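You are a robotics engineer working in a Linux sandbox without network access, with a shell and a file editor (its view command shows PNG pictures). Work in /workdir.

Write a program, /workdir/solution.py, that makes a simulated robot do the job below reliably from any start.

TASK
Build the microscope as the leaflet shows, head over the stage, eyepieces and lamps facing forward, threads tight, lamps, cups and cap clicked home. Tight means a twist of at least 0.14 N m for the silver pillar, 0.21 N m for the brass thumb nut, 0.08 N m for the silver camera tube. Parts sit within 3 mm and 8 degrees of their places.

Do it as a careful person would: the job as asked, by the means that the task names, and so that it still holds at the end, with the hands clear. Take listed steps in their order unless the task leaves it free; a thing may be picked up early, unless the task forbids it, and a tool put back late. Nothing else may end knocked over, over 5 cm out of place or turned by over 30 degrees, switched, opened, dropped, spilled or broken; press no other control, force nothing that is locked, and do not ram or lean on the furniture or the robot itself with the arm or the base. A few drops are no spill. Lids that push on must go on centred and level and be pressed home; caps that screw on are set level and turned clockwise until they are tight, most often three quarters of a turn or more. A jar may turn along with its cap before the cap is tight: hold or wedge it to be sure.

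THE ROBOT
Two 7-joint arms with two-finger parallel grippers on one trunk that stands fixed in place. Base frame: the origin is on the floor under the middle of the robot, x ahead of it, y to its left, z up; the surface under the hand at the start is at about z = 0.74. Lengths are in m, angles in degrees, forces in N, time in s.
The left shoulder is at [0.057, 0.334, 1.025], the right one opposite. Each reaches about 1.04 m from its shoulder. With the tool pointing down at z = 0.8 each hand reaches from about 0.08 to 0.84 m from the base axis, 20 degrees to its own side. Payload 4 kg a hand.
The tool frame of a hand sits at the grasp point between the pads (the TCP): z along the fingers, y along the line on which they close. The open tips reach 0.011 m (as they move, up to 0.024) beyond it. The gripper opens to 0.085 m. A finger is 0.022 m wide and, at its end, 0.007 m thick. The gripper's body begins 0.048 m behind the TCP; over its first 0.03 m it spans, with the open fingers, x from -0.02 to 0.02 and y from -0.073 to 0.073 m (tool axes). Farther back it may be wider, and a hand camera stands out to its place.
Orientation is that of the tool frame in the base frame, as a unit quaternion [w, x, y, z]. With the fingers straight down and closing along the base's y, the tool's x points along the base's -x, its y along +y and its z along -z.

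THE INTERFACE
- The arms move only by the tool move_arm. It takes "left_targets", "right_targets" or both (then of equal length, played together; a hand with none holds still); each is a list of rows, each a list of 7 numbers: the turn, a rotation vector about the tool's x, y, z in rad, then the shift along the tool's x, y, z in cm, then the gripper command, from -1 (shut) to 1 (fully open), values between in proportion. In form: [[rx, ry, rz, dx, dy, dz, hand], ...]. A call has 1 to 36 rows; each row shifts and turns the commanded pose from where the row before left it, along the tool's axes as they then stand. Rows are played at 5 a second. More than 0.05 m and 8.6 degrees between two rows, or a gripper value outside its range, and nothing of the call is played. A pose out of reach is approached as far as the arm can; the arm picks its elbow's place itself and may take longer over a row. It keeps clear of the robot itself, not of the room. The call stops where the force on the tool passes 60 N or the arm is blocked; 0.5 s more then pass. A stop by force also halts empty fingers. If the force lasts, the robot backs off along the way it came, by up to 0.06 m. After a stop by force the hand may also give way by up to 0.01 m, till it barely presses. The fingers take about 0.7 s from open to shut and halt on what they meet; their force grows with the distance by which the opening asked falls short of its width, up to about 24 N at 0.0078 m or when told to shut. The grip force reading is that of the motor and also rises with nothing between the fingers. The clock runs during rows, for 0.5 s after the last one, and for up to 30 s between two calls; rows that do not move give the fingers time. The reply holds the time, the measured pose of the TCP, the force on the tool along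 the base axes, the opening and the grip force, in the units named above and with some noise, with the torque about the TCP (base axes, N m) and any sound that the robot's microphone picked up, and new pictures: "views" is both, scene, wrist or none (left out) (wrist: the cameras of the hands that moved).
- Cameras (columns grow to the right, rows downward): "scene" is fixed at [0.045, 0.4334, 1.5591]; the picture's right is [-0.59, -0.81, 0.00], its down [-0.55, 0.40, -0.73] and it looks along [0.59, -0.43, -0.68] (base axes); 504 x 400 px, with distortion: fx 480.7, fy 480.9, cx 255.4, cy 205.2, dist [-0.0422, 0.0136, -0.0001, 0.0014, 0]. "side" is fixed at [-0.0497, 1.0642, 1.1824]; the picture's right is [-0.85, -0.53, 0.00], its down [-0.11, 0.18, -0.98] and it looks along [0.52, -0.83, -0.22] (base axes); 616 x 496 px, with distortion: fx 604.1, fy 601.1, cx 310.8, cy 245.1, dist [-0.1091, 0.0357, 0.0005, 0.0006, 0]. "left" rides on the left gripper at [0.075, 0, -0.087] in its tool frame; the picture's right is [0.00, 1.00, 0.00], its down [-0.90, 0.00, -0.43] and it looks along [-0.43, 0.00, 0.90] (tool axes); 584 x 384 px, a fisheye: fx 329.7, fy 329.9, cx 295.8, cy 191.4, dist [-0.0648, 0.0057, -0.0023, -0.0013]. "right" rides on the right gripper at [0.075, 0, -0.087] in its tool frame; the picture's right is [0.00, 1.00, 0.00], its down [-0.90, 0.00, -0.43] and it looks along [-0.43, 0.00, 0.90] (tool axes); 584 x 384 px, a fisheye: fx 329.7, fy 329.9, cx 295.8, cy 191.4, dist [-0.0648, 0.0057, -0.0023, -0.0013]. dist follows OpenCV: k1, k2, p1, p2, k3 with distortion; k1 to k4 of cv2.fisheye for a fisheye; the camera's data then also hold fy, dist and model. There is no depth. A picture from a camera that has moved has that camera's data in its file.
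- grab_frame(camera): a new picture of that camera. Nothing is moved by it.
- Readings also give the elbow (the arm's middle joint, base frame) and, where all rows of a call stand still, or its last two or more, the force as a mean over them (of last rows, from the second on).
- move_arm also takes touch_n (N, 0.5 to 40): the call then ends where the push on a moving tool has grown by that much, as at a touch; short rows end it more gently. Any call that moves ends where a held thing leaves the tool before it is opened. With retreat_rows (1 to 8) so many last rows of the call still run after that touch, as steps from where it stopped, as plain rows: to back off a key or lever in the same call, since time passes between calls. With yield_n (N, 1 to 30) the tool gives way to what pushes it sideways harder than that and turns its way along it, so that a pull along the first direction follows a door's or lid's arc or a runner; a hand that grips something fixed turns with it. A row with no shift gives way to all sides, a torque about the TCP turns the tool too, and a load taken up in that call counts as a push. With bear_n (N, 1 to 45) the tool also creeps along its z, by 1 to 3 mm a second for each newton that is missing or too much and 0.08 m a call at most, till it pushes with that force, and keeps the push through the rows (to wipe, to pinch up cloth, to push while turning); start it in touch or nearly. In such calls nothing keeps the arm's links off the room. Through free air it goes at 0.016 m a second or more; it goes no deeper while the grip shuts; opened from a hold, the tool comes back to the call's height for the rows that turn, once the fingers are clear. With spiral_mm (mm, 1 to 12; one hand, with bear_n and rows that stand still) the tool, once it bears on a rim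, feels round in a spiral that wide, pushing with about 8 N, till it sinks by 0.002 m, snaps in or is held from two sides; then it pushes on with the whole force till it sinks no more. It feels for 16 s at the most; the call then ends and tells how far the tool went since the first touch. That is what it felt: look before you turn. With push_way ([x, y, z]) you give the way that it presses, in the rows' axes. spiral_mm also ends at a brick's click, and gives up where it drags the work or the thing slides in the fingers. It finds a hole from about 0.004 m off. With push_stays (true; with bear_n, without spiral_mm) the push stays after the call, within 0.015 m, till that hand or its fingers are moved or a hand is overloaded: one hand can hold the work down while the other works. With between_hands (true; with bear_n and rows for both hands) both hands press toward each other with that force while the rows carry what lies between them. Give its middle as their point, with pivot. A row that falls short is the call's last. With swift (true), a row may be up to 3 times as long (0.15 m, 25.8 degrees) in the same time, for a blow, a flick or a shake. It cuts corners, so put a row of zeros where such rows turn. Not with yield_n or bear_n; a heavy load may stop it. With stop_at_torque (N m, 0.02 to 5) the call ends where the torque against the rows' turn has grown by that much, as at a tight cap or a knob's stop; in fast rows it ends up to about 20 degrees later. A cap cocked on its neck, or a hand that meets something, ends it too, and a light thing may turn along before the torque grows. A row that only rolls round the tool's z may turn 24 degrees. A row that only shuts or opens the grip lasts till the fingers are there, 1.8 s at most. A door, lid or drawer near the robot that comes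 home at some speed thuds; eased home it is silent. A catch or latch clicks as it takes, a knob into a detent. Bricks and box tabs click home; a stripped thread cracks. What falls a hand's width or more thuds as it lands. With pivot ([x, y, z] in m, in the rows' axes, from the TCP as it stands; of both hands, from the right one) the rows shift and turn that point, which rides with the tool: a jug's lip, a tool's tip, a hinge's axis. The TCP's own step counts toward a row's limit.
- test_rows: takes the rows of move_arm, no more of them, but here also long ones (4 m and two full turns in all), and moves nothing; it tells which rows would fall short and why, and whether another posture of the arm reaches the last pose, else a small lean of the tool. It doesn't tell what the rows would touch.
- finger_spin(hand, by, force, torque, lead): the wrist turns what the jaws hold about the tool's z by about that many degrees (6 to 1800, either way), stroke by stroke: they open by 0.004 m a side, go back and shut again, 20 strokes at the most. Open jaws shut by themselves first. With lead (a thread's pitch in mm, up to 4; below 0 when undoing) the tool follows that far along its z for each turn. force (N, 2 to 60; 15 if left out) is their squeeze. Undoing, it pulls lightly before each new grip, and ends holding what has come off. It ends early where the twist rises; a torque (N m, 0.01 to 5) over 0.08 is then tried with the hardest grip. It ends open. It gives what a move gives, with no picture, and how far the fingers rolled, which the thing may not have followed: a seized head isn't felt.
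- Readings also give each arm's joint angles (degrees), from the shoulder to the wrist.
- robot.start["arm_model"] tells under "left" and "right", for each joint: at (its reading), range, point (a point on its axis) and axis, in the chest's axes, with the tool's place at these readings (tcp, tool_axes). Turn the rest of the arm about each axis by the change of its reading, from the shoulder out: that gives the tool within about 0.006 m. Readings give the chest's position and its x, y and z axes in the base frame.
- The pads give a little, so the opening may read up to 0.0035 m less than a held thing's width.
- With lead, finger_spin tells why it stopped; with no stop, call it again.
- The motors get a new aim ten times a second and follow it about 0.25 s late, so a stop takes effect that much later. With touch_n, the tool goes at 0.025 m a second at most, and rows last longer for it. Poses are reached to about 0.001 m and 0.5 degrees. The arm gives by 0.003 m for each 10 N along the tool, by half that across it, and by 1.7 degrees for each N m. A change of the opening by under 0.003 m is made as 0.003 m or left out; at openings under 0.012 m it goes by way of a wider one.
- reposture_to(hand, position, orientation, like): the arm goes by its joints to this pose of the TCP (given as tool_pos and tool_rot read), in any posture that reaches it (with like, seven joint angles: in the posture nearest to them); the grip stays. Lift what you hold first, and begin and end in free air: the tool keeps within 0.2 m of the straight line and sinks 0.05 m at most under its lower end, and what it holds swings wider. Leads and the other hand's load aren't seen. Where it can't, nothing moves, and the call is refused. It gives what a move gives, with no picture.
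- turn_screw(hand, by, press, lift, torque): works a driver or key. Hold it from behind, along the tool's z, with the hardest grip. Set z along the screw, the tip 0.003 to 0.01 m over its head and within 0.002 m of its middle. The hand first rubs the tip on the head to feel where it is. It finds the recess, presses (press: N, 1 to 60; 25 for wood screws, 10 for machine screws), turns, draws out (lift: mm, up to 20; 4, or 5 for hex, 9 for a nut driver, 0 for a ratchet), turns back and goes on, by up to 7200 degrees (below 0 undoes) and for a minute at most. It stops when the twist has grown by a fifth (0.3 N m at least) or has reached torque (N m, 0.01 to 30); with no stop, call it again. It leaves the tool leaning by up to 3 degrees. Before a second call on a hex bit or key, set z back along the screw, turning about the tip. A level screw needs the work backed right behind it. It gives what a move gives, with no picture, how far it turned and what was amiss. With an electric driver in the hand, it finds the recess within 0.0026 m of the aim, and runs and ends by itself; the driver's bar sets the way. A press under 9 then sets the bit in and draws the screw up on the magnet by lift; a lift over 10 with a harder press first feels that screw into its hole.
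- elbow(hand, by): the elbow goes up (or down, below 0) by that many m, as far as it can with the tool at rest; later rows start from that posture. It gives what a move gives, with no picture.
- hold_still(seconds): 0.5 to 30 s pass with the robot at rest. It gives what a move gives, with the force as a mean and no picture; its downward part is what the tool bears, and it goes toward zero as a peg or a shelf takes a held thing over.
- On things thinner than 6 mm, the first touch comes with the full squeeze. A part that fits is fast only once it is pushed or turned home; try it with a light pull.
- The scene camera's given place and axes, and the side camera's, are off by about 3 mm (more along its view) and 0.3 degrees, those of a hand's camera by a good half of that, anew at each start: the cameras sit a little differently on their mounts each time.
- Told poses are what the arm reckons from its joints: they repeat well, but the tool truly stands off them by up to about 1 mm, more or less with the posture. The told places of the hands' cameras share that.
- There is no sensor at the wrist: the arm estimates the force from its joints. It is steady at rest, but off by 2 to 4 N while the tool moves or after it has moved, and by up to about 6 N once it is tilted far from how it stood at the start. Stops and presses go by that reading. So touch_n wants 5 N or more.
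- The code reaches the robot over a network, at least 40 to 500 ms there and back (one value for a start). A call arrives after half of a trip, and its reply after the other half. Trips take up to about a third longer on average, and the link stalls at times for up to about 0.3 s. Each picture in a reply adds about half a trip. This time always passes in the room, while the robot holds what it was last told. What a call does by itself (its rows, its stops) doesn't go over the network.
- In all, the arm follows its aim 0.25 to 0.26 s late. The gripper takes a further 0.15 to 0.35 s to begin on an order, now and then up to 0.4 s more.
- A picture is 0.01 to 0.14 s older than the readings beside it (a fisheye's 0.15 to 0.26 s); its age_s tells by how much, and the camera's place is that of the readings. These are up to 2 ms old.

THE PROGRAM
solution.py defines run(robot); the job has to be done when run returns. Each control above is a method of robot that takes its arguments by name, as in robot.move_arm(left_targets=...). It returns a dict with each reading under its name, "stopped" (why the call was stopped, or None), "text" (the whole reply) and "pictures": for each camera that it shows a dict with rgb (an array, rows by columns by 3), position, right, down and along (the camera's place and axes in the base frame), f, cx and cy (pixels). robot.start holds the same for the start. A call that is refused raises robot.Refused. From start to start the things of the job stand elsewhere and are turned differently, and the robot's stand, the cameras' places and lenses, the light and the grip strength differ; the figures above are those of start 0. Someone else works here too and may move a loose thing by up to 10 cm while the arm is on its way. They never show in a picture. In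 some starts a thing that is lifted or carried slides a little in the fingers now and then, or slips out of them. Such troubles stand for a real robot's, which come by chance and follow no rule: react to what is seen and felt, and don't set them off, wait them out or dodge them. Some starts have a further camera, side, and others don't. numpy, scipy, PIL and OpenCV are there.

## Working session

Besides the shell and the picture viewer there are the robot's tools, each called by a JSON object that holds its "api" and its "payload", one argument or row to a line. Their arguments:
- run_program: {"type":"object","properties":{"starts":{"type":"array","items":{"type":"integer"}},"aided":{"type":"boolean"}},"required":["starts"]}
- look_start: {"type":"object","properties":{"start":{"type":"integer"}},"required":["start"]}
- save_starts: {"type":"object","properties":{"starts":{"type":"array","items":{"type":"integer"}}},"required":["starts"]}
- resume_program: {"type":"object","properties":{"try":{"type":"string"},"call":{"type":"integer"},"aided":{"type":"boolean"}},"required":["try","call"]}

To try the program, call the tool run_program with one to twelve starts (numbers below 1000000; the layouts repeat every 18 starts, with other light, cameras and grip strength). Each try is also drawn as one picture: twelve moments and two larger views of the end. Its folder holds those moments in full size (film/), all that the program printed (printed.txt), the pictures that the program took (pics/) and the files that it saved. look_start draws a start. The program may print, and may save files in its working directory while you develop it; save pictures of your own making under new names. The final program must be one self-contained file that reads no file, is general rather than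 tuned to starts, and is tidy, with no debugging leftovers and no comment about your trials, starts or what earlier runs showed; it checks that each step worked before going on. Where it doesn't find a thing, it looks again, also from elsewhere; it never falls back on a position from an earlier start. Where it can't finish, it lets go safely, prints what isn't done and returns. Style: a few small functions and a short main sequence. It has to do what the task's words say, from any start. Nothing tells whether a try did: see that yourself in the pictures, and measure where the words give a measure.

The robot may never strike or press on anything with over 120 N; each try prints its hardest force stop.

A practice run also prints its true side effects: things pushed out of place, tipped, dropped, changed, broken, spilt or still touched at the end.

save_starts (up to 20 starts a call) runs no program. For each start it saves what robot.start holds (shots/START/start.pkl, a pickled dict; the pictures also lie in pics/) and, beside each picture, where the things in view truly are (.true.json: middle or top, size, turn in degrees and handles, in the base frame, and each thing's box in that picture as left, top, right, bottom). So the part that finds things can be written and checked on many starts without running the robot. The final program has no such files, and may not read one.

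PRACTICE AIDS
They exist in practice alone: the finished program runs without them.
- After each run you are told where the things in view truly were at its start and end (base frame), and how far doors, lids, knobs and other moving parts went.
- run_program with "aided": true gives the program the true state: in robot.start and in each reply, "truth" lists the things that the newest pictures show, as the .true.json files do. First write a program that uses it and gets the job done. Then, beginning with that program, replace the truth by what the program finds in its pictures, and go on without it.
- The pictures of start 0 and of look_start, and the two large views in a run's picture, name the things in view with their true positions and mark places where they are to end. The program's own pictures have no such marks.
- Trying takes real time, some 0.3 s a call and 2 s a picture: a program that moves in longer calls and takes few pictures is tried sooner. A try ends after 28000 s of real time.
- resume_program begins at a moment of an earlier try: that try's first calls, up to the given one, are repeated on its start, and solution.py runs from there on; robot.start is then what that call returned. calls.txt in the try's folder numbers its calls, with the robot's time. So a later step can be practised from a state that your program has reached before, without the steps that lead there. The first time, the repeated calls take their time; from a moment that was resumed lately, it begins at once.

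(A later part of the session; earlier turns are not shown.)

View /workdir/v/a.png

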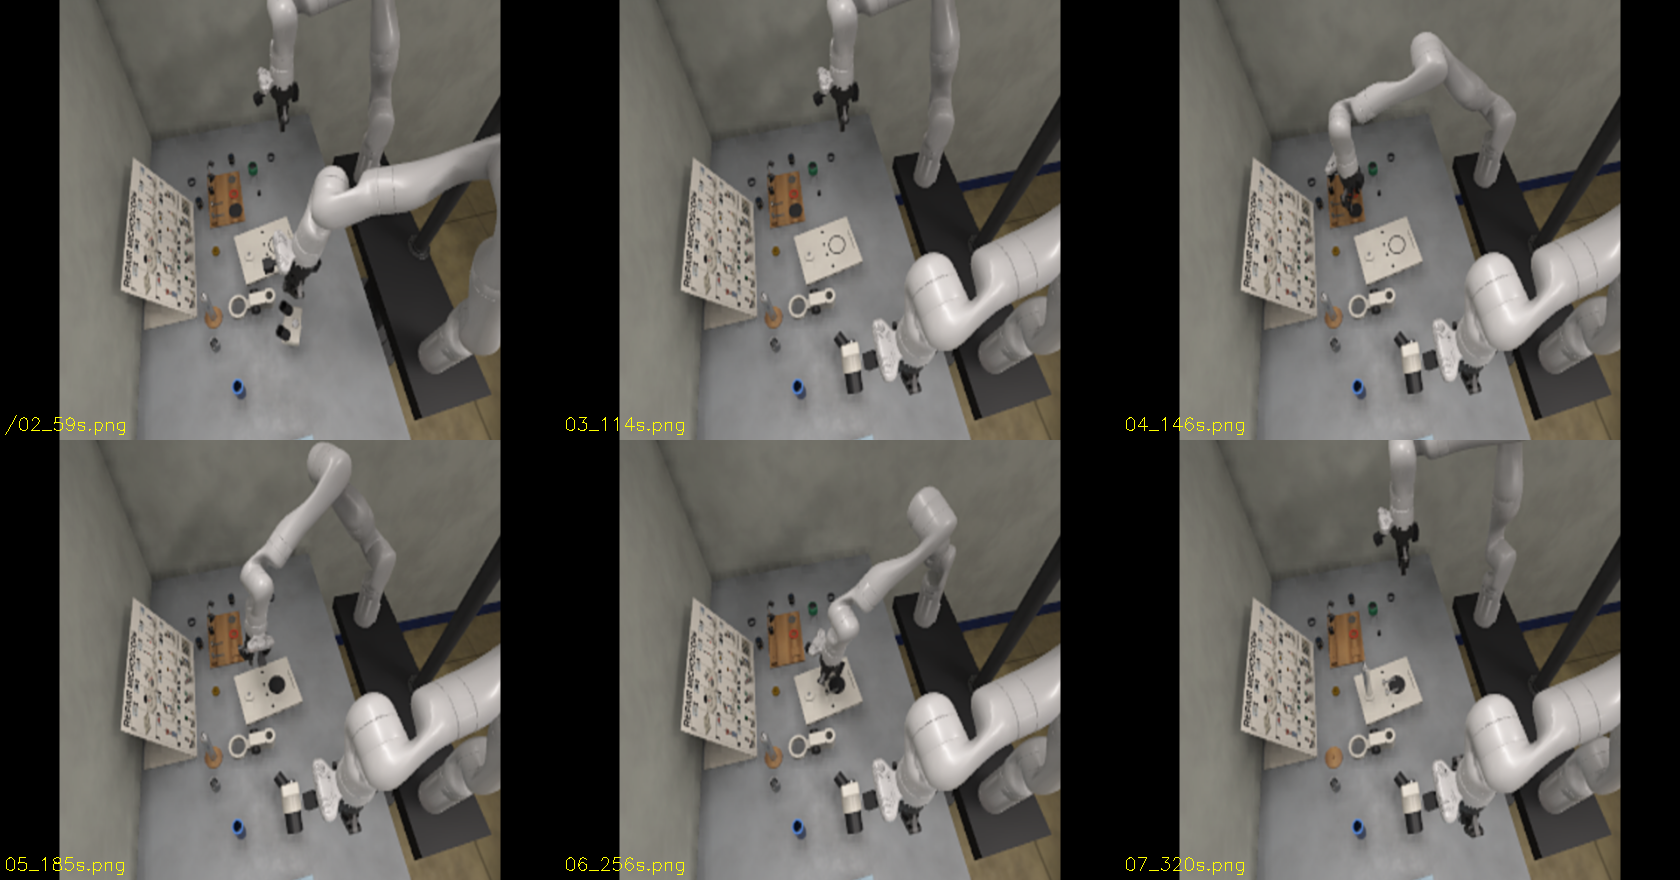

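```bash
cd /workdir && wc -l src/*.py && cat src/a_geom.py src/b_parts.py
```

```text
   16 src/0_dbg.py
  251 src/a_geom.py
   96 src/b_parts.py
  156 src/c_arm.py
  225 src/d_sight.py
  248 src/e_plan.py
  122 src/f_find.py
  307 src/g_job.py
 1421 total
"""Builds the microscope of the leaflet with two arms and their hand cameras.

Every part is a small model made of cylinders and boxes. The same models serve to find the parts in
the pictures, to choose grips and ways that touch nothing, and to check each step afterwards.
"""
import copy
import functools
import itertools
import re
from dataclasses import dataclass, field

import cv2
import numpy as np
from scipy.spatial.transform import Rotation

MM = 0.001
UP = np.array([0.0, 0.0, 1.0])
TABLE = 0.74


class Trouble(Exception):
    """An action did not work out as it should."""


# ---------------------------------------------------------------- poses (4 x 4 matrices)

def pose(x=0.0, y=0.0, z=0.0, yaw=0.0, pitch=0.0, roll=0.0):
    T = np.eye(4)
    T[:3, :3] = Rotation.from_euler("ZYX", [yaw, pitch, roll], degrees=True).as_matrix()
    T[:3, 3] = x, y, z
    return T


def at(x=0.0, y=0.0, z=0.0, yaw=0.0, pitch=0.0, roll=0.0):
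    """A pose given in mm."""
    return pose(x * MM, y * MM, z * MM, yaw, pitch, roll)


def nudge(v):
    """The pose for a shift v[:3] and a rotation vector v[3:]."""
    T = np.eye(4)
    T[:3, :3] = Rotation.from_rotvec(v[3:]).as_matrix()
    T[:3, 3] = v[:3]
    return T


def turn_of(T):
    return Rotation.from_matrix(T[..., :3, :3]).as_rotvec()


def inv(T):
    return np.linalg.inv(T)


def apply(T, points):
    return np.asarray(points) @ T[:3, :3].T + T[:3, 3]


def shifted(T, by):
    T = T.copy()
    T[..., :3, 3] += by
    return T


def norm(v):
    return np.linalg.norm(v, axis=-1)


def dot(u, v):
    return (u * v).sum(-1)


def unit(v):
    return v / (norm(v)[..., None] + 1e-12)


def wrap(degrees):
    return (degrees + 180.0) % 360.0 - 180.0


def yaw_of(T):
    return float(np.degrees(np.arctan2(T[1, 0], T[0, 0])))


def angle(u, v, about=None):
    """The angle from u to v in degrees, with a sign if an axis is given."""
    across = np.cross(u, v)
    return np.degrees(np.arctan2(norm(across) if about is None else dot(across, about), dot(u, v)))


def gap(A, B):
    return norm(A[..., :3, 3] - B[..., :3, 3])


# ---------------------------------------------------------------- solids

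class Round:
    """A cylinder or cone about z from z0 to z1, perhaps with a bore; sizes in mm."""

    def __init__(self, colour, z0, z1, r0, r1=None, bore=0.0, place=np.eye(4)):
        self.colour, self.place = colour, place
        self.z0, self.z1, self.bore = z0 * MM, z1 * MM, bore * MM
        self.r0, self.r1 = r0 * MM, (r0 if r1 is None else r1) * MM
        self.slope = (self.r1 - self.r0) / (self.z1 - self.z0)
        r = max(self.r0, self.r1)
        self.low, self.high = np.array([-r, -r, self.z0]), np.array([r, r, self.z1])

    def hit(self, eye, rays):
        """How far each ray goes until it meets the solid, and the normal there (shortened in the dim bore)."""
        depths = []
        for r, k in ((self.r0, self.slope), (self.bore or np.nan, 0.0)):
            s, ds = r + k * (eye[2] - self.z0), k * rays[:, 2]
            a = rays[:, 0] ** 2 + rays[:, 1] ** 2 - ds ** 2
            b = rays[:, :2] @ eye[:2] - s * ds
            root = np.sqrt(b * b - a * (eye[:2] @ eye[:2] - s * s))
            for t in ((-b - root) / a, (-b + root) / a):
                z = eye[2] + t * rays[:, 2]
                depths.append(np.where((z >= self.z0) & (z <= self.z1) & (t > 0), t, np.inf))
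        for z, r in ((self.z0, self.r0), (self.z1, self.r1)):
            t = (z - eye[2]) / rays[:, 2]
            out = np.hypot(eye[0] + t * rays[:, 0], eye[1] + t * rays[:, 1])
            depths.append(np.where((out <= r) & (out >= self.bore) & (t > 0), t, np.inf))
        depth, face = np.min(depths, 0), np.argmin(depths, 0)
        outward = unit((eye + depth[:, None] * rays) * [1, 1, 0])
        normal = outward * np.array([1, 1, -1, -1, 0, 0])[face, None]
        normal[:, 2] = np.array([-self.slope, -self.slope, 0, 0, -1, 1])[face]
        return depth, unit(normal) * np.array([1, 1, 0.5, 0.5, 1, 1])[face, None]

    def edges(self, eye, step):
        """Points on the rims and on the outline as seen from the eye, with their tangents."""
        found = []
        for z, r in ((self.z0, self.r0), (self.z1, self.r1), (self.z0, self.bore), (self.z1, self.bore)):
            if r > 0:
                a = np.linspace(0, 2 * np.pi, max(12, int(2 * np.pi * r / step)), endpoint=False)
                found.append(np.c_[r * np.cos(a), r * np.sin(a), 0 * a + z, -np.sin(a), np.cos(a), 0 * a])
        c = (self.r0 + self.slope * (eye[2] - self.z0)) / (np.hypot(eye[0], eye[1]) + 1e-9)
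        if abs(c) < 1:
            for a in np.arctan2(eye[1], eye[0]) + np.array([-1, 1]) * np.arccos(c):
                ends = np.outer([self.r0, self.r1], [np.cos(a), np.sin(a), 0]) + np.outer([self.z0, self.z1], UP)
                found.append(line(*ends, step))
        return np.vstack(found)

    def distance(self, p):
        """How far points are from the solid, a narrow bore counted as filled."""
        r = np.hypot(p[..., 0], p[..., 1])
        out = np.maximum(r - self.high[0], self.bore - r if self.bore > 0.02 else -1.0)
        return outside(np.stack([out, np.maximum(self.z0 - p[..., 2], p[..., 2] - self.z1)], -1))


class Box:
    """A box between the given bounds, in mm."""

    def __init__(self, colour, xs, ys, zs, place=np.eye(4)):
        self.colour, self.place = colour, place
        self.low, self.high = np.sort(np.array([xs, ys, zs], float)).T * MM

    def hit(self, eye, rays):
        a, b = (self.low - eye) / rays, (self.high - eye) / rays
        enter, leave = np.minimum(a, b), np.maximum(a, b).min(1)
        t = enter.max(1)
        return np.where((t < leave) & (t > 0), t, np.inf), -np.sign(rays) * np.eye(3)[enter.argmax(1)]

    def edges(self, eye, step):
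        found = []
        for corner in np.array(list(np.ndindex(2, 2, 2))):
            start = np.where(corner, self.high, self.low)
            found += [line(start, np.where(np.arange(3) == axis, self.high, start), step)
                      for axis in np.flatnonzero(corner == 0)]
        return np.vstack(found)

    def distance(self, p):
        return outside(np.maximum(self.low - p, p - self.high))


def outside(excess):
    return norm(np.maximum(excess, 0)) + np.minimum(excess.max(-1), 0)


def line(a, b, step):
    n = max(1, int(norm(b - a) / step))
    return np.c_[a + np.outer((np.arange(n) + 0.5) / n, b - a), np.tile(unit(b - a), (n, 1))]


def placed(solids, T):
    """A scene: solids, each with its pose in the robot's base frame."""
    return [(solid, T @ solid.place) for solid in solids]


def ball(solid, T):
    return apply(T, (solid.low + solid.high) / 2), norm(solid.high - solid.low) / 2


def cast(scene, eye, rays):
    """For each ray the depth, the index of the solid that it meets (-1 for none) and the normal there."""
    depth, which, normal = np.full(len(rays), np.inf), np.full(len(rays), -1), np.zeros((len(rays), 3))
    with np.errstate(all="ignore"):
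        for k, (solid, T) in enumerate(scene):
            centre, radius = ball(solid, T)
            offset = centre - eye
            near = np.flatnonzero(offset @ offset - np.maximum(rays @ offset, 0) ** 2 < radius ** 2)
            if len(near):
                t, n = solid.hit((eye - T[:3, 3]) @ T[:3, :3], rays[near] @ T[:3, :3])
                nearer = t < depth[near]
                near = near[nearer]
                depth[near], which[near], normal[near] = t[nearer], k, n[nearer] @ T[:3, :3].T
    return depth, which, normal


def clearance(scene, points, radii=0.0, enough=0.03):
    """For each set of points (sets x points x 3) its distance from the scene, up to `enough`."""
    radii = np.broadcast_to(radii, points.shape[1])
    least = np.full(len(points), enough)
    middle = points.mean(1)
    spread = (norm(points - middle[:, None]) + radii).max(1)
    low, high = middle.min(0) - spread.max() - enough, middle.max(0) + spread.max() + enough
    for solid, T in scene:
        centre, radius = ball(solid, T)
        if outside(np.maximum(low - centre, centre - high)) > radius:
            continue
        back = inv(T)
        near = np.flatnonzero(solid.distance(apply(back, middle)) - spread < least)
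        if len(near):
            least[near] = np.minimum(least[near], (solid.distance(apply(back, points[near])) - radii).min(1))
    return least


def skin(solids, step=0.008):
    """Points all over the surfaces of solids."""
    found = []
    for solid in solids:
        axes = [np.linspace(a, b, int((b - a) / step) + 2) for a, b in zip(solid.low, solid.high)]
        grid = np.stack(np.meshgrid(*axes), -1).reshape(-1, 3)
        points = np.vstack([solid.edges(UP, step)[:, :3], grid[abs(solid.distance(grid) + step / 3) < step / 2]])
        found.append(apply(solid.place, points))
    points = np.vstack(found)
    return points[np.unique(np.round(points / (0.6 * step)), axis=0, return_index=True)[1]]


def patches(points):
    """Sorts points into sets of 24 near neighbours."""
    if len(points) <= 24:
        return np.resize(points, (1, 24, 3))
    points = points[np.argsort(points[:, np.ptp(points, axis=0).argmax()])]
    half = 24 * ((len(points) + 23) // 48)
    return np.vstack([patches(points[:half]), patches(points[half:])])


def room_left(scene, poses, sets):
    """How far each set of points stays from the scene when it rides with each of the poses."""
    points = sets.reshape(-1, 3) @ poses[:, :3, :3].swapaxes(1, 2) + poses[:, None, :3, 3]
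    return clearance(scene, points.reshape(-1, *sets.shape[1:])).reshape(len(poses), -1)


# ---------------------------------------------------------------- the things (mm; x is forward, z up)

# Colours as they compare with the table top; the last figure tells how much a surface shines.
GREY, WHITE, PAPER = (1.0, 1.0, 1.0, 0), (1.58, 1.52, 1.43, 0), (2.2, 2.1, 1.95, 0)
BLACK, RUBBER, LENS = (0.41, 0.4, 0.4, 0), (0.66, 0.65, 0.67, 0), (0.23, 0.31, 0.41, 0)
WOOD, RED = (1.08, 0.8, 0.53, 0), (1.44, 0.53, 0.42, 0)
BLUE, GREEN = (0.43, 0.7, 1.15, 0), (0.56, 0.98, 0.73, 0)
STEEL, BRASS = (1.0, 0.97, 0.93, 1), (1.0, 0.75, 0.23, 1)
UNKNOWN = (np.nan,) * 4

BOTH = (-1, 1)
LAMP_HEAD = at(12.7, 0, 84.6, pitch=-54.3)
EYE_TUBES = [at(35, 32 * side, 147, pitch=35) for side in BOTH]

SHAPES = {
    "base": [Box(WHITE, (-115, 115), (-90, 90), (6, 22)), Round(WHITE, 22, 30, 21, place=at(-75)),
             Round(STEEL, 30, 43, 4.5, place=at(-75)), Round(BLACK, 22, 24, 34, bore=29.6, place=at(40)),
             *[Round(BLACK, 22, 22.2, 6, place=at(0, 66 * side)) for side in BOTH],
             *[Round(BLACK, 22, 22.2, 5.25, place=at(-8, 20 * side)) for side in BOTH]],
    "tray": [Box(WOOD, (-115, 35), (-115, 115), (0, 8)), Box(WOOD, (-108, -82), (-110, 110), (8, 24))],
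    "foot": [Round(WOOD, 0, 8, 32), Round(WOOD, 8, 16, 4)],
    "leaflet": [Box(PAPER, (0, 3), (-210, 210), (0, 90), place=at(pitch=30)),
                Box(UNKNOWN, (0, 3), (-210, 210), (90, 297), place=at(pitch=30)),
                Box(UNKNOWN, (45, 148), (-208, 208), (0, 75))],
    "plate": [Round(BLACK, 0, 6, 29)],
    "clip": [Round(STEEL, -13, 0, 2.5), Round(STEEL, 0, 15.3, 4.8), Round(STEEL, 15.3, 22, 6.4),
             Box(STEEL, (4, 46), (-4, 4), (5.6, 6.6))],
    "pillar": [Round(STEEL, 0, 148, 12.5), Round(STEEL, 148, 178, 4)],
    "lamp": [Round(STEEL, -10, 0, 3), Round(BLACK, 0, 26, 11), Round(BLACK, 26, 32.5, 11, 3.3),
             Round(STEEL, 32.5, 75, 3), Round(BLACK, -16.5, 0, 8.8, place=LAMP_HEAD),
             Round(BLACK, 0, 5.7, 8.8, 5, place=LAMP_HEAD)],
    "sleeve": [Round(BLUE, 0, 95, 17, bore=12.9), Round(BLACK, 1, 2, 12.4)],
    "ring": [Round(RED, 0, 4, 20, bore=12.9)],
    "focus arm": [Round(WHITE, 0, 50, 22, bore=12.8), Box(WHITE, (15, 72), (-18.5, 18.5), (1, 48)),
                  Box(WHITE, (72, 83), (-12, 12), (2, 20)), Round(WHITE, 0, 22, 34.5, bore=26, place=at(115)),
                  *[Round(BLACK, 18.5, 35, 15, place=at(52, 0, 25, roll=90 * side)) for side in BOTH]],
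    "washer": [Round(STEEL, 0, 3, 17, bore=4.3)],
    "nut": [Round(BRASS, 0, 3, 9), Round(BRASS, 3, 14, 15.8, bore=4)],
    "cap": [Round(BLACK, 0, 13, 7.9), Round(BLACK, 13, 16, 7.9, 5)],
    "head": [Round(BLACK, 0, 50, 24), Round(WHITE, 50, 90, 31), Box(WHITE, (-28, 28), (-48, 48), (90, 118)),
             Round(STEEL, 118, 126, 11, place=at(-11)),
             *[Round(BLACK, -44, 0, 15, bore=11.8, place=mouth) for mouth in EYE_TUBES]],
    "tube": [Round(STEEL, 0, 48, 14.5, bore=11.8), Round(BLACK, 1, 2, 11.8)],
    "camera": [Round(STEEL, 0, 19, 11.3), Round(GREEN, 19, 23, 14, 21.8), Round(GREEN, 23, 52, 21.8),
               Round(BLACK, 52, 52.2, 17)],
    "eyepiece": [Round(STEEL, 0, 20, 11.5), Round(BLACK, 20, 35, 14.3), Round(WHITE, 35, 37, 14.4),
                 Round(BLACK, 37, 44, 14.3), Round(BLACK, 44, 50, 13), Round(LENS, 50, 50.2, 9)],
    "cup": [Round(RUBBER, 0, 9.5, 16.3, bore=13.3), Round(RUBBER, 9.5, 15.7, 17.5, 18.7, bore=14)],
}
ON_TRAY = [("plate", at(0, -75, 16)), ("ring", at(0, 0, 16)), ("washer", at(0, 70, 16)),
           ("clip", at(-95, -90, 24)), ("clip", at(-95, -40, 24)),
           ("lamp", at(-95, 20, 24)), ("lamp", at(-95, 80, 24))]


def finger_reach(width):
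    """How far the finger tips stand beyond the TCP at an opening."""
    return 0.0245 - 0.0575 + np.sqrt(0.0575 ** 2 - (width / 2 - 0.0057) ** 2)


def hand_shape(width):
    """The gripper at an opening, in the tool frame."""
    inner, tip = width / 2 / MM, finger_reach(width) / MM
    solids = [Box(UNKNOWN, (-19, 19), (-16, 16), (-70, -48)), Box(UNKNOWN, (-32, 32), (-40, 40), (-140, -72)),
              Box(UNKNOWN, (62, 100), (-24, 24), (-130, -89)), Box(UNKNOWN, (-62, -30), (-22, 22), (-150, -88)),
              Box(UNKNOWN, (30, 84), (-46, 46), (-190, -140)), Round(UNKNOWN, -200, -140, 47)]
    for s in BOTH:
        lean = np.degrees(np.arcsin((inner - 5.7) / 57.5))
        solids += [Box(UNKNOWN, (-11, 11), (s * inner, s * (inner + 7.5)), (tip - 38, tip)),
                   Box(UNKNOWN, (-8, 8), (s * (inner + 7), s * (inner + 15)), (tip - 38, tip - 12)),
                   Box(UNKNOWN, (-14, 14), (s * (inner + 1), s * (inner + 32)), (tip - 58, tip - 39)),
                   Box(UNKNOWN, (-15, 15), (-6, 6), (0, 58), place=at(0, s * 13.2, -77.8, roll=-s * lean)),
                   Box(UNKNOWN, (-12, 12), (s * (inner + 14), s * (inner / 5 + 64)), (-92, tip - 56))]
    return solids


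class Part:
    """A thing whose pose is kept relative to what bears it: another part, a hand, or the table (None)."""

    def __init__(self, kind, T, parent=None):
        self.kind, self.built_in = kind, False
        self.put(T, parent)

    @property
    def T(self):
        return self.place if self.parent is None else self.parent.T @ self.place

    def put(self, T, parent):
        self.parent, self.place = parent, T if parent is None else inv(parent.T) @ T

    def rides_on(self, other):
        return self is other or self.parent is other or isinstance(self.parent, Part) and self.parent.rides_on(other)

    def scene(self):
        return placed(SHAPES[self.kind], self.T)
```

```bash
cd /workdir && cat src/c_arm.py src/d_sight.py
```

```text
# ---------------------------------------------------------------- the arms

DOWN = pose(pitch=180)  # fingers straight down, camera toward the robot
LENS_PLACE = at(75, 0, -87, pitch=-25.5) @ at(yaw=90)
WRIST, SPAN, LINK, OPEN = 0.3095, 0.722, 0.058, 0.085


def glide(A, B, shares, long_way=False):
    """Poses on the straight way from A to each B: the tool's axis swings while the tool rolls about it."""
    a, b = A[:3, 2], B[:, :3, 2]
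    swing = unit(np.cross(a, b)) * np.radians(angle(a, b))[:, None]
    roll = angle(Rotation.from_rotvec(swing).apply(A[:3, 0].copy()), B[:, :3, 0], b)
    roll = np.radians(roll - 360 * np.sign(roll) * long_way)
    way = np.tile(np.eye(4), (len(B), len(shares), 1, 1))
    for k, u in enumerate(shares):
        way[:, k, :3, :3] = (Rotation.from_rotvec(u * swing).as_matrix() @ A[:3, :3]
                             @ Rotation.from_rotvec(np.outer(u * roll, UP)).as_matrix())
        way[:, k, :3, 3] = (1 - u) * A[:3, 3] + u * B[:, :3, 3]
    return way


def steps(A, B, length=0.035, long_way=False):
    """Poses from A to B, near enough to each other to be the rows of a call."""
    turn = np.degrees(norm(turn_of(inv(A) @ B)))
    turn = 375 - turn + angle(A[:3, 2], B[:3, 2]) if long_way else turn
    count = int(np.ceil(max(gap(A, B) / length, turn / 7.0, 1)))
    return glide(A, B[None], np.arange(1, count + 1) / count, long_way)[0]


def rod(a, b, radius):
    """A cylinder from a to b, as a scene."""
    x, y, z = b - a
    along = pose(*a, np.degrees(np.arctan2(y, x)), np.degrees(np.arctan2(np.hypot(x, y), z)))
    return placed([Round(UNKNOWN, -radius / 2, norm(b - a) / MM + radius / 2, radius)], along)


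class Arm:
    """One arm: its readings, its kinematics and its plain moves."""

    def __init__(self, robot, side):
        self.robot, self.side, self.opening, self.mount = robot, side, OPEN, np.eye(4)
        self.steadies, self.clicks = None, 0
        model, chest = robot.start["arm_model"][side], pose(*robot.start["chest position"])
        chest[:3, :3] = Rotation.from_matrix(np.transpose(robot.start["chest axes"])).as_matrix()
        self.zero, self.limits = np.radians(model["at"]), np.radians(model["range"])
        self.points, self.axes = apply(chest, model["point"]), unit(np.array(model["axis"]) @ chest[:3, :3].T)
        self.twists = np.zeros((7, 4, 4))
        self.twists[:, :3, :3] = np.cross(np.eye(3), self.axes[:, None])
        self.twists[:, :3, 3] = np.cross(self.points, self.axes)
        self.shoulder = self.points[1]
        self.read(robot.start)
        self.tool_zero = self.T
        self.rest = pose(0.45, self.shoulder[1], 1.06, yaw=180) @ DOWN
        self.rest_joints = np.radians([0, 10, 0, 85, 0, 85, 0])
        self.rest_joints = self.follow(self.rest_joints, np.array([[self.rest] * 12]))[0][0, -1]

    def read(self, reply):
        w, x, y, z = reply[self.side + "_tool_rot"]
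        self.T = pose(*reply[self.side + "_tool_pos"])
        self.T[:3, :3] = Rotation.from_quat([x, y, z, w]).as_matrix()
        self.q = np.radians(reply[self.side + "_joint angles"])
        self.width = reply[self.side + "_gripper_width"]
        self.force = np.array(reply[self.side + "_contact_force"])
        self.clicks += sum(row.startswith("heard") and ("snap" in row or "click" in row) for row in reply["text"].split("\n"))
        dbg_reply(self, reply)  # DBG
        return reply

    def call(self, control, **arguments):
        try:
            return self.read(getattr(self.robot, control)(**arguments))
        except self.robot.Refused as refusal:
            raise Trouble(f"the robot refused a move: {refusal}") from refusal

    def chain(self, q):
        """The tool's pose and the joints' points and axes for each row of joint angles."""
        turns = (q - self.zero)[..., None, None]
        moves = np.eye(4) + np.sin(turns) * self.twists + (1 - np.cos(turns)) * (self.twists @ self.twists)
        moves = np.stack(list(itertools.accumulate(moves.swapaxes(0, 1), np.matmul)), 1)
        points = (moves[..., :3, :3] @ self.points[..., None])[..., 0] + moves[..., :3, 3]
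        return moves[:, -1] @ self.tool_zero, points, (moves[..., :3, :3] @ self.axes[..., None])[..., 0]

    def follow(self, q, ways):
        """Joint angles, joint points and strain along ways (ways x poses), with the elbow kept up."""
        q, found = np.broadcast_to(q, (len(ways), 7)), []
        for goal in ways.swapaxes(0, 1):
            for lift in (2.0, 0.0, 0.0):
                T, points, axes = self.chain(q)
                miss = np.c_[goal[:, :3, 3] - T[:, :3, 3], np.cross(T[:, :3, :3], goal[:, :3, :3], axis=1).sum(2) / 2]
                J = np.concatenate([np.cross(axes, T[:, None, :3, 3] - points), axes], 2).swapaxes(1, 2)
                rise = np.cross(axes, points[:, 3:4] - points)[..., 2] * (np.arange(7) < 3)
                rise *= lift * (abs(q[:, 5:6]) > 0.5)
                rest = np.linalg.solve(J @ J.swapaxes(1, 2) + 1e-5 * np.eye(6), miss[..., None] - J @ rise[..., None])
                q = q + np.clip(rise + (J.swapaxes(1, 2) @ rest)[..., 0], -0.4, 0.4)
            found.append((q, points, self.strain(q, points) + 100 * norm(miss)))
        return [np.stack(column, 1) for column in zip(*found)]

    def strain(self, q, points):
        """From 0 for an easy posture to 1 and more for one at the arm's limits."""
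        room = np.degrees(np.minimum(q - self.limits[:, 0], self.limits[:, 1] - q)) / [12, 8, 12, 14, 20, 5, 18]
        straight = np.hypot(np.sin(q[:, 5]), np.cos(q[:, 4])) / 0.25
        return (1 / np.maximum(np.c_[room, straight], 0.1) ** 2).max(1)

    def span(self, T):
        return norm(T[..., :3, 3] - WRIST * T[..., :3, 2] - self.shoulder)

    def within_reach(self, T):
        """Poses drawn toward the shoulder, on their level, as far as the arm's length asks."""
        out = T[..., :3, 3] - WRIST * T[..., :3, 2] - self.shoulder
        excess = norm(out[..., :2]) - np.sqrt(np.maximum(SPAN ** 2 - out[..., 2] ** 2, 0.01))
        return shifted(T, -unit(out * [1, 1, 0]) * np.maximum(excess, 0)[..., None])

    def body(self, resting=False):
        """The arm as it stands, or as it stands at rest, as a scene."""
        T, points, _ = self.chain((self.rest_joints if resting else self.q)[None])
        links = [solid for a, b in ((1, 3), (3, 5), (5, 6)) for solid in rod(*points[0, [a, b]], LINK / MM)]
        return links + placed(hand_shape(self.width), T[0] if resting else self.T)

    def play(self, poses, **options):
        """Moves through the poses; returns the last reply."""
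        hand, before, rows = 2 * np.clip(self.opening / OPEN, 0, 1) - 1, self.T, []
        for T in poses:
            step, before = inv(before) @ T, T
            rows.append([float(v) for v in (*turn_of(step), *100 * step[:3, 3], hand)])
        for first in range(0, len(rows), 36):
            reply = self.call("move_arm", **{self.side + "_targets": rows[first:first + 36]}, **options)
            if reply["stopped"]:
                break
        return reply

    def go(self, T, length=0.035, exact=False, **options):
        """Goes straight to a pose, in rows of the given length."""
        reply = self.play([*steps(self.T, T, length), T], **options)
        for _ in range(2 * exact):
            if not reply["stopped"] and gap(self.T, T) > 0.0003:
                reply = self.play([T, T])
        if reply["stopped"] or gap(self.T, T) > 0.008:
            raise Trouble(f"the {self.side} hand did not get where it should: {reply['stopped']}")

    def sweep(self, poses):
        """Goes through free air, a stretch at a time, and keeps the elbow up."""
        for stretch in np.array_split(poses, len(poses) // 9 + 1):
            reply = self.play([*stretch, stretch[-1]])
            if reply["stopped"] or gap(self.T, stretch[-1]) > 0.02:
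                raise Trouble(f"the {self.side} arm was held up: {reply['stopped']}")
            self.raise_elbow()

    def raise_elbow(self):
        shoulder, elbow, wrist = self.chain(self.q[None])[1][0, [1, 3, 5]]
        if abs(self.q[5]) > 0.5 and angle(np.cross(wrist - shoulder, UP), np.cross(wrist - shoulder, elbow - shoulder)) > 24:
            self.call("elbow", hand=self.side, by=0.2)

    def set_opening(self, opening):
        self.opening = opening
        self.play([self.T])


# ---------------------------------------------------------------- seeing

TABLE_TOP = placed([Box(GREY, (150, 1100), (-900, 1200), (-50, 0))], pose(z=TABLE))


class Picture:
    """A hand camera's picture, with the robot itself blanked out."""

    def __init__(self, shot, arm, robot_scene):
        turn = np.eye(4)
        turn[:3, :3] = Rotation.from_matrix(np.c_[shot["right"], shot["down"], shot["along"]]).as_matrix()
        self.arm, self.told = arm, shifted(turn, arm.T[:3, 3] - apply(turn, inv(LENS_PLACE)[:3, 3]))
        self.focus, self.centre = np.array([shot["f"], shot["fy"]]), np.array([shot["cx"], shot["cy"]])
        self.dist, self.rgb = np.array(shot["dist"], float), cv2.GaussianBlur(np.float32(shot["rgb"]), (0, 0), 0.6)
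        self.grid = np.stack(np.meshgrid(*[np.arange(1.5, n, 4) for n in self.rgb.shape[1::-1]]), -1)
        flat = cv2.fisheye.undistortPoints((self.grid.reshape(-1, 1, 2) - self.centre) / self.focus, np.eye(3), self.dist)
        self.rays = unit(np.c_[flat[:, 0], np.ones(len(flat))])
        self.rgb = self.blanked(robot_scene, 5).rgb

    def blanked(self, scene, margin=1):
        """A copy that shows nothing where the scene is, nor in the lens's dark corners."""
        hidden = (cast(scene, self.eye, self.rays @ self.T[:3, :3].T)[1] >= 0) | (self.rays[:, 2] < 0.5)
        hidden = cv2.resize(np.uint8(hidden).reshape(self.grid.shape[:2]), self.rgb.shape[1::-1])
        other = copy.copy(self)
        other.rgb = np.where(cv2.dilate(hidden, np.ones((2 * margin + 1,) * 2))[..., None], np.float32("nan"), self.rgb)
        return other

    @property
    def T(self):
        return self.told @ self.arm.mount

    @property
    def eye(self):
        return self.T[:3, 3]

    def project(self, points):
        x, y, z = np.moveaxis(apply(inv(self.T), points).astype(np.float32), -1, 0)
        out = np.hypot(x, y) + 1e-9
        off = np.minimum(np.arctan2(out, z), 1.4)
        scale = off * np.polyval(np.float32([*self.dist[::-1], 1]), off * off) / out
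        return np.stack([x * scale, y * scale], -1) * np.float32(self.focus) + np.float32(self.centre)

    def sample(self, points):
        """The colours at which points of the room appear; nan where they are out of sight."""
        spots = self.project(points).reshape(-1, 2)
        padded = np.resize(spots, (len(spots) // 1000 + 1, 1000, 2))
        colours = cv2.remap(self.rgb, padded, None, cv2.INTER_LINEAR, borderValue=(np.nan,) * 3)
        return colours.reshape(-1, 3)[:len(spots)].reshape(points.shape)

    def frames(self, points):
        return (abs(self.project(points) - self.centre) < self.centre + 10).all(-1)

    def shows(self, points):
        return np.isfinite(self.sample(np.asarray(points))[..., 0])


def tones(rgb):
    """Brightness and two hues, on a scale on which a change of the light only adds a constant."""
    return np.log(rgb + 20) @ np.float32([[0.33, 0.7, -0.6], [0.33, 0, 1.2], [0.33, -0.7, -0.6]])


def render(scene, eye, rays):
    """The depth, the expected colour and the shine that each ray meets."""
    depth, which, normal = cast(scene, eye, rays)
    paint = np.array([solid.colour for solid, _ in scene] + [UNKNOWN])[which]
    light = norm(normal) * np.maximum(0.5 + 0.5 * normal[:, 2].clip(0) ** 2, 0.7 * paint[:, 3])
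    return depth, 138 * paint[:, :3] * light[:, None], paint[:, 3]


def visible_edges(picture, part, scene):
    """Edge points of a part, a step of one pixel across each, and the colours expected on both sides."""
    eye, found = picture.eye, []
    pixel = norm(part.T[:3, 3] - eye) / picture.focus[0]
    for solid, T in part.scene():
        edges = solid.edges(apply(inv(T), eye), max(3 * pixel, 0.03 * norm(solid.high - solid.low)))
        found.append(np.c_[apply(T, edges[:, :3]), edges[:, 3:] @ T[:3, :3].T])
    points, tangents = np.hsplit(np.vstack(found), 2)
    across = np.cross(unit(points - eye), tangents)
    keep = picture.shows(points) & (norm(across) > 0.3)
    points, far = points[keep], norm(points[keep] - eye)
    across = unit(across[keep]) * far[:, None] / picture.focus[0]
    rays = unit(np.vstack([points, points - 1.5 * across, points + 1.5 * across]) - eye)
    depth, colour, shine = (np.split(column, 3) for column in render(scene, eye, rays))
    contrast = tones(colour[2]) - tones(colour[1])
    unsure = ~(shine[1] + shine[2] == 0) & ~(norm(contrast) > 0.6)
    outline = abs(np.minimum(depth[1], 9) - np.minimum(depth[2], 9)) > 0.006
    keep = (depth[0] > far - 0.0008) & ((norm(contrast) > 0.15) | unsure & outline)
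    step = np.where(unsure[:, None], np.nan, colour[2] - colour[1])
    return points[keep], across[keep], step[keep], contrast[keep]


class Edges:
    """How strongly a picture shows a part's edges, at offsets across them of up to `reach` pixels."""

    def __init__(self, picture, part, scene, reach):
        self.picture, self.part = picture, part
        self.points, self.across, step, contrast = visible_edges(picture, part, scene)
        self.offsets = np.arange(-reach, reach + 0.1, 0.5)
        wider = np.arange(-reach - 1.5, reach + 1.6, 0.5)
        colours = picture.sample(self.points[:, None] + wider[:, None] * self.across[:, None])
        slope, seen = colours[:, 4:-2] - colours[:, 2:-4], tones(colours[:, 6:]) - tones(colours[:, :-6])
        unsure = np.isnan(step[:, :1])
        self.slope = np.nan_to_num(np.where(unsure, norm(slope), dot(slope, unit(step)[:, None])))
        alike = 2 * dot(seen, contrast[:, None]) / (dot(seen, seen) + dot(contrast, contrast)[:, None])
        self.alike = np.where(unsure, np.minimum(norm(seen) / 0.3, 0.8), alike)
        self.weight = np.where(unsure[:, 0], 0.3, np.minimum(norm(contrast), 0.8))

    def match(self, expected, spread):
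        """For each point the offset of the likeliest edge near the expected one, and how well that agrees."""
        before, here, after = self.slope[:, :-2], self.slope[:, 1:-1], self.slope[:, 2:]
        offset = self.offsets[1:-1] + 0.25 * (after - before) / np.maximum(2 * here - before - after, 0.01)
        merit = np.nan_to_num(self.alike[:, 1:-1]).clip(0) * (here >= before) * (here > after) * (here > 2)
        merit = merit / (1 + ((offset - expected[:, None]) / spread) ** 2)
        best = np.arange(len(merit)), merit.argmax(1)
        return np.where(merit[best] > 0, offset[best], 0), merit[best]

    def motion(self, frame, sigmas):
        """By how many pixels each point moves across its edge per unit of a frame's six freedoms."""
        pull = self.across / dot(self.across, self.across)[:, None]
        return np.c_[pull @ frame[:3, :3], np.cross(self.points - frame[:3, 3], pull) @ frame[:3, :3]] * sigmas


def freedom(shift, turn):
    """How far something may be off along and about three axes, given in mm and degrees."""
    return np.r_[np.array(shift) * MM, np.radians(turn)]


def fit(pictures, parts, around, free, mounts=(), reaches=(7, 3)):
    """Moves things until their edges lie on those in the pictures; returns how well they then agree (0 to 1).

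    `free` lists (part, frame, freedom) for what may move; `mounts` lists arms whose camera may sit askew.
    """
    total = np.zeros(6 * (len(free) + len(mounts)))
    askew = freedom((1.5, 1.5, 1.5), (0.3, 0.3, 0.3))
    for reach in reaches:
        scene = around + [solid for part in parts for solid in part.scene()]
        sets = [Edges(picture, part, scene, reach) for picture in pictures for part in parts]
        J = np.vstack([np.hstack([e.motion(frame, sigmas) * e.part.rides_on(part) for part, frame, sigmas in free]
                                 + [-e.motion(e.picture.T, askew) * (e.picture.arm is arm) for arm in mounts])
                       for e in sets])
        weight = np.concatenate([e.weight * 40 / (len(e.weight) + 40) for e in sets])
        ends, change = np.cumsum([len(e.weight) for e in sets])[:-1], 0 * total
        for spread in np.geomspace(reach / 1.5, reach / 3.5, 5):
            matches = [e.match(expected, spread) for e, expected in zip(sets, np.split(J @ change, ends))]
            offset, merit = map(np.concatenate, zip(*matches))
            w = 4 * weight * merit / (1 + ((offset - J @ change) / spread) ** 2) / spread ** 2
            change = np.linalg.solve((J.T * w) @ J + np.eye(len(total)), J.T @ (w * offset) - total)
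        total += change
        for (part, frame, sigmas), by in zip(free, change.reshape(-1, 6)):
            part.put(frame @ nudge(sigmas * by) @ inv(frame) @ part.T, part.parent)
        for arm, by in zip(mounts, change.reshape(-1, 6)[len(free):]):
            arm.mount = arm.mount @ nudge(askew * by)
    return float(weight @ merit / (weight.sum() + 1))


def flat_poses(spots):
    """Poses on the table for rows of x, y and yaw."""
    poses = np.tile(pose(z=TABLE), (len(spots), 1, 1))
    poses[:, :2, 3], poses[:, :3, :3] = spots[:, :2], Rotation.from_euler("z", spots[:, 2], True).as_matrix()
    return poses


class Template:
    """How parts that rest on the table look from many sides: points on and beside them, and their tones."""

    def __init__(self, parts):
        self.origin = pose(*parts[0].T[:2, 3], TABLE)
        outline = np.vstack([apply(part.T, skin(SHAPES[part.kind])) for part in parts])
        scene = TABLE_TOP + [solid for part in parts for solid in part.scene()]
        centre, self.step = outline.mean(0), np.clip(np.ptp(outline, axis=0)[:2].min() / 7, 0.003, 0.018)
        self.centre, k = centre - self.origin[:3, 3], np.arange(48)
        self.sides = Rotation.from_euler("yz", np.c_[np.sqrt(k / 48) * 62, k * 137.5], True).as_matrix()
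        views = [self.view(scene, outline, centre + 0.33 * side[:, 2], side) for side in self.sides]
        self.points, self.tones = (np.float32(column) for column in zip(*views))

    def view(self, scene, outline, eye, side):
        flat, margin = (outline - eye) @ side, 1.5 * self.step / 0.33
        flat = flat[:, :2] / -flat[:, 2:]
        shares = (np.arange(400)[:, None] * [0.7549, 0.5698] + 0.5) % 1
        flat = flat.min(0) - margin + shares * (np.ptp(flat, axis=0) + 2 * margin)
        rays = unit(np.c_[flat, -np.ones(len(flat))] @ side.T)
        depth, colour, _ = render(scene, eye, rays)
        on = np.flatnonzero(np.isfinite(depth) & (eye[2] + depth * rays[:, 2] > TABLE + 0.0005))
        apart = norm(flat[:, None] - flat[on])
        used = np.resize(np.flatnonzero((apart.min(1) < 1.3 * margin) & np.isfinite(colour[:, 0])), 120)
        points = eye + depth[on[apart.argmin(1)], None] * rays
        return points[used] - self.origin[:3, 3], tones(colour[used])

    def likeness(self, pictures, spots, used=120):
        """For each spot (x, y, yaw) how much the pictures look as if the parts stood there (1 at best)."""
        poses, total, views = flat_poses(spots).astype(np.float32), np.zeros(len(spots)), np.full(len(spots), 0.5)
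        turns, places = poses[:, :3, :3], poses[:, :3, 3]
        for picture in pictures:
            near = np.flatnonzero(picture.frames(places + turns @ self.centre))
            toward = ((picture.eye - places[near])[:, None] @ turns[near])[:, 0] - self.centre
            side = (toward @ self.sides[:, :, 2].T).argmax(1)
            seen = tones(picture.sample(self.points[side, :used] @ turns[near].swapaxes(1, 2) + places[near, None]))
            there = np.isfinite(seen[..., :1])
            count = np.float32(there.sum(1, keepdims=True) + 1e-6)
            a, b = ((v - v.sum(1, keepdims=True) / count) * there
                    for v in (np.nan_to_num(seen), self.tones[side, :used] * there))
            weight = (count[:, 0, 0] / used) ** 2
            total[near] += weight * 2 * (a * b).sum((1, 2)) / ((a * a + b * b).sum((1, 2)) + 0.002 * used)
            views[near] += weight
        return total / views


def search(pictures, parts, low, high, turns, count=4):
    """The likeliest poses of parts[0], which bears the others, if it rests as it does now anywhere in an area."""
    template = Template(parts)
    step = np.array([template.step, template.step, np.ptp(turns) / len(turns)])
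    spots = np.stack(np.meshgrid(*[np.arange(a, b, step[0]) for a, b in zip(low, high)], turns), -1).reshape(-1, 3)
    for used in (10, 32):
        spots = spots[np.argsort(-template.likeness(pictures, spots, used))[:len(spots) // 10 + 200]]
    around = np.unique((np.array(list(np.ndindex(3, 3, 3))) - 1) * step, axis=0)
    rating, found = template.likeness(pictures, spots), []
    for _ in range(count):
        best = spots[rating.argmax()]
        rating[(norm(spots[:, :2] - best[:2]) < 4 * step[0]) & (abs(wrap(spots[:, 2] - best[2])) < 45)] = -1
        for finer in (around / 2, around / 2, around / 4, around / 4):
            best = best + finer[template.likeness(pictures, best + finer).argmax()]
        found.append(best)
    return flat_poses(np.array(found)) @ inv(template.origin) @ parts[0].T
```

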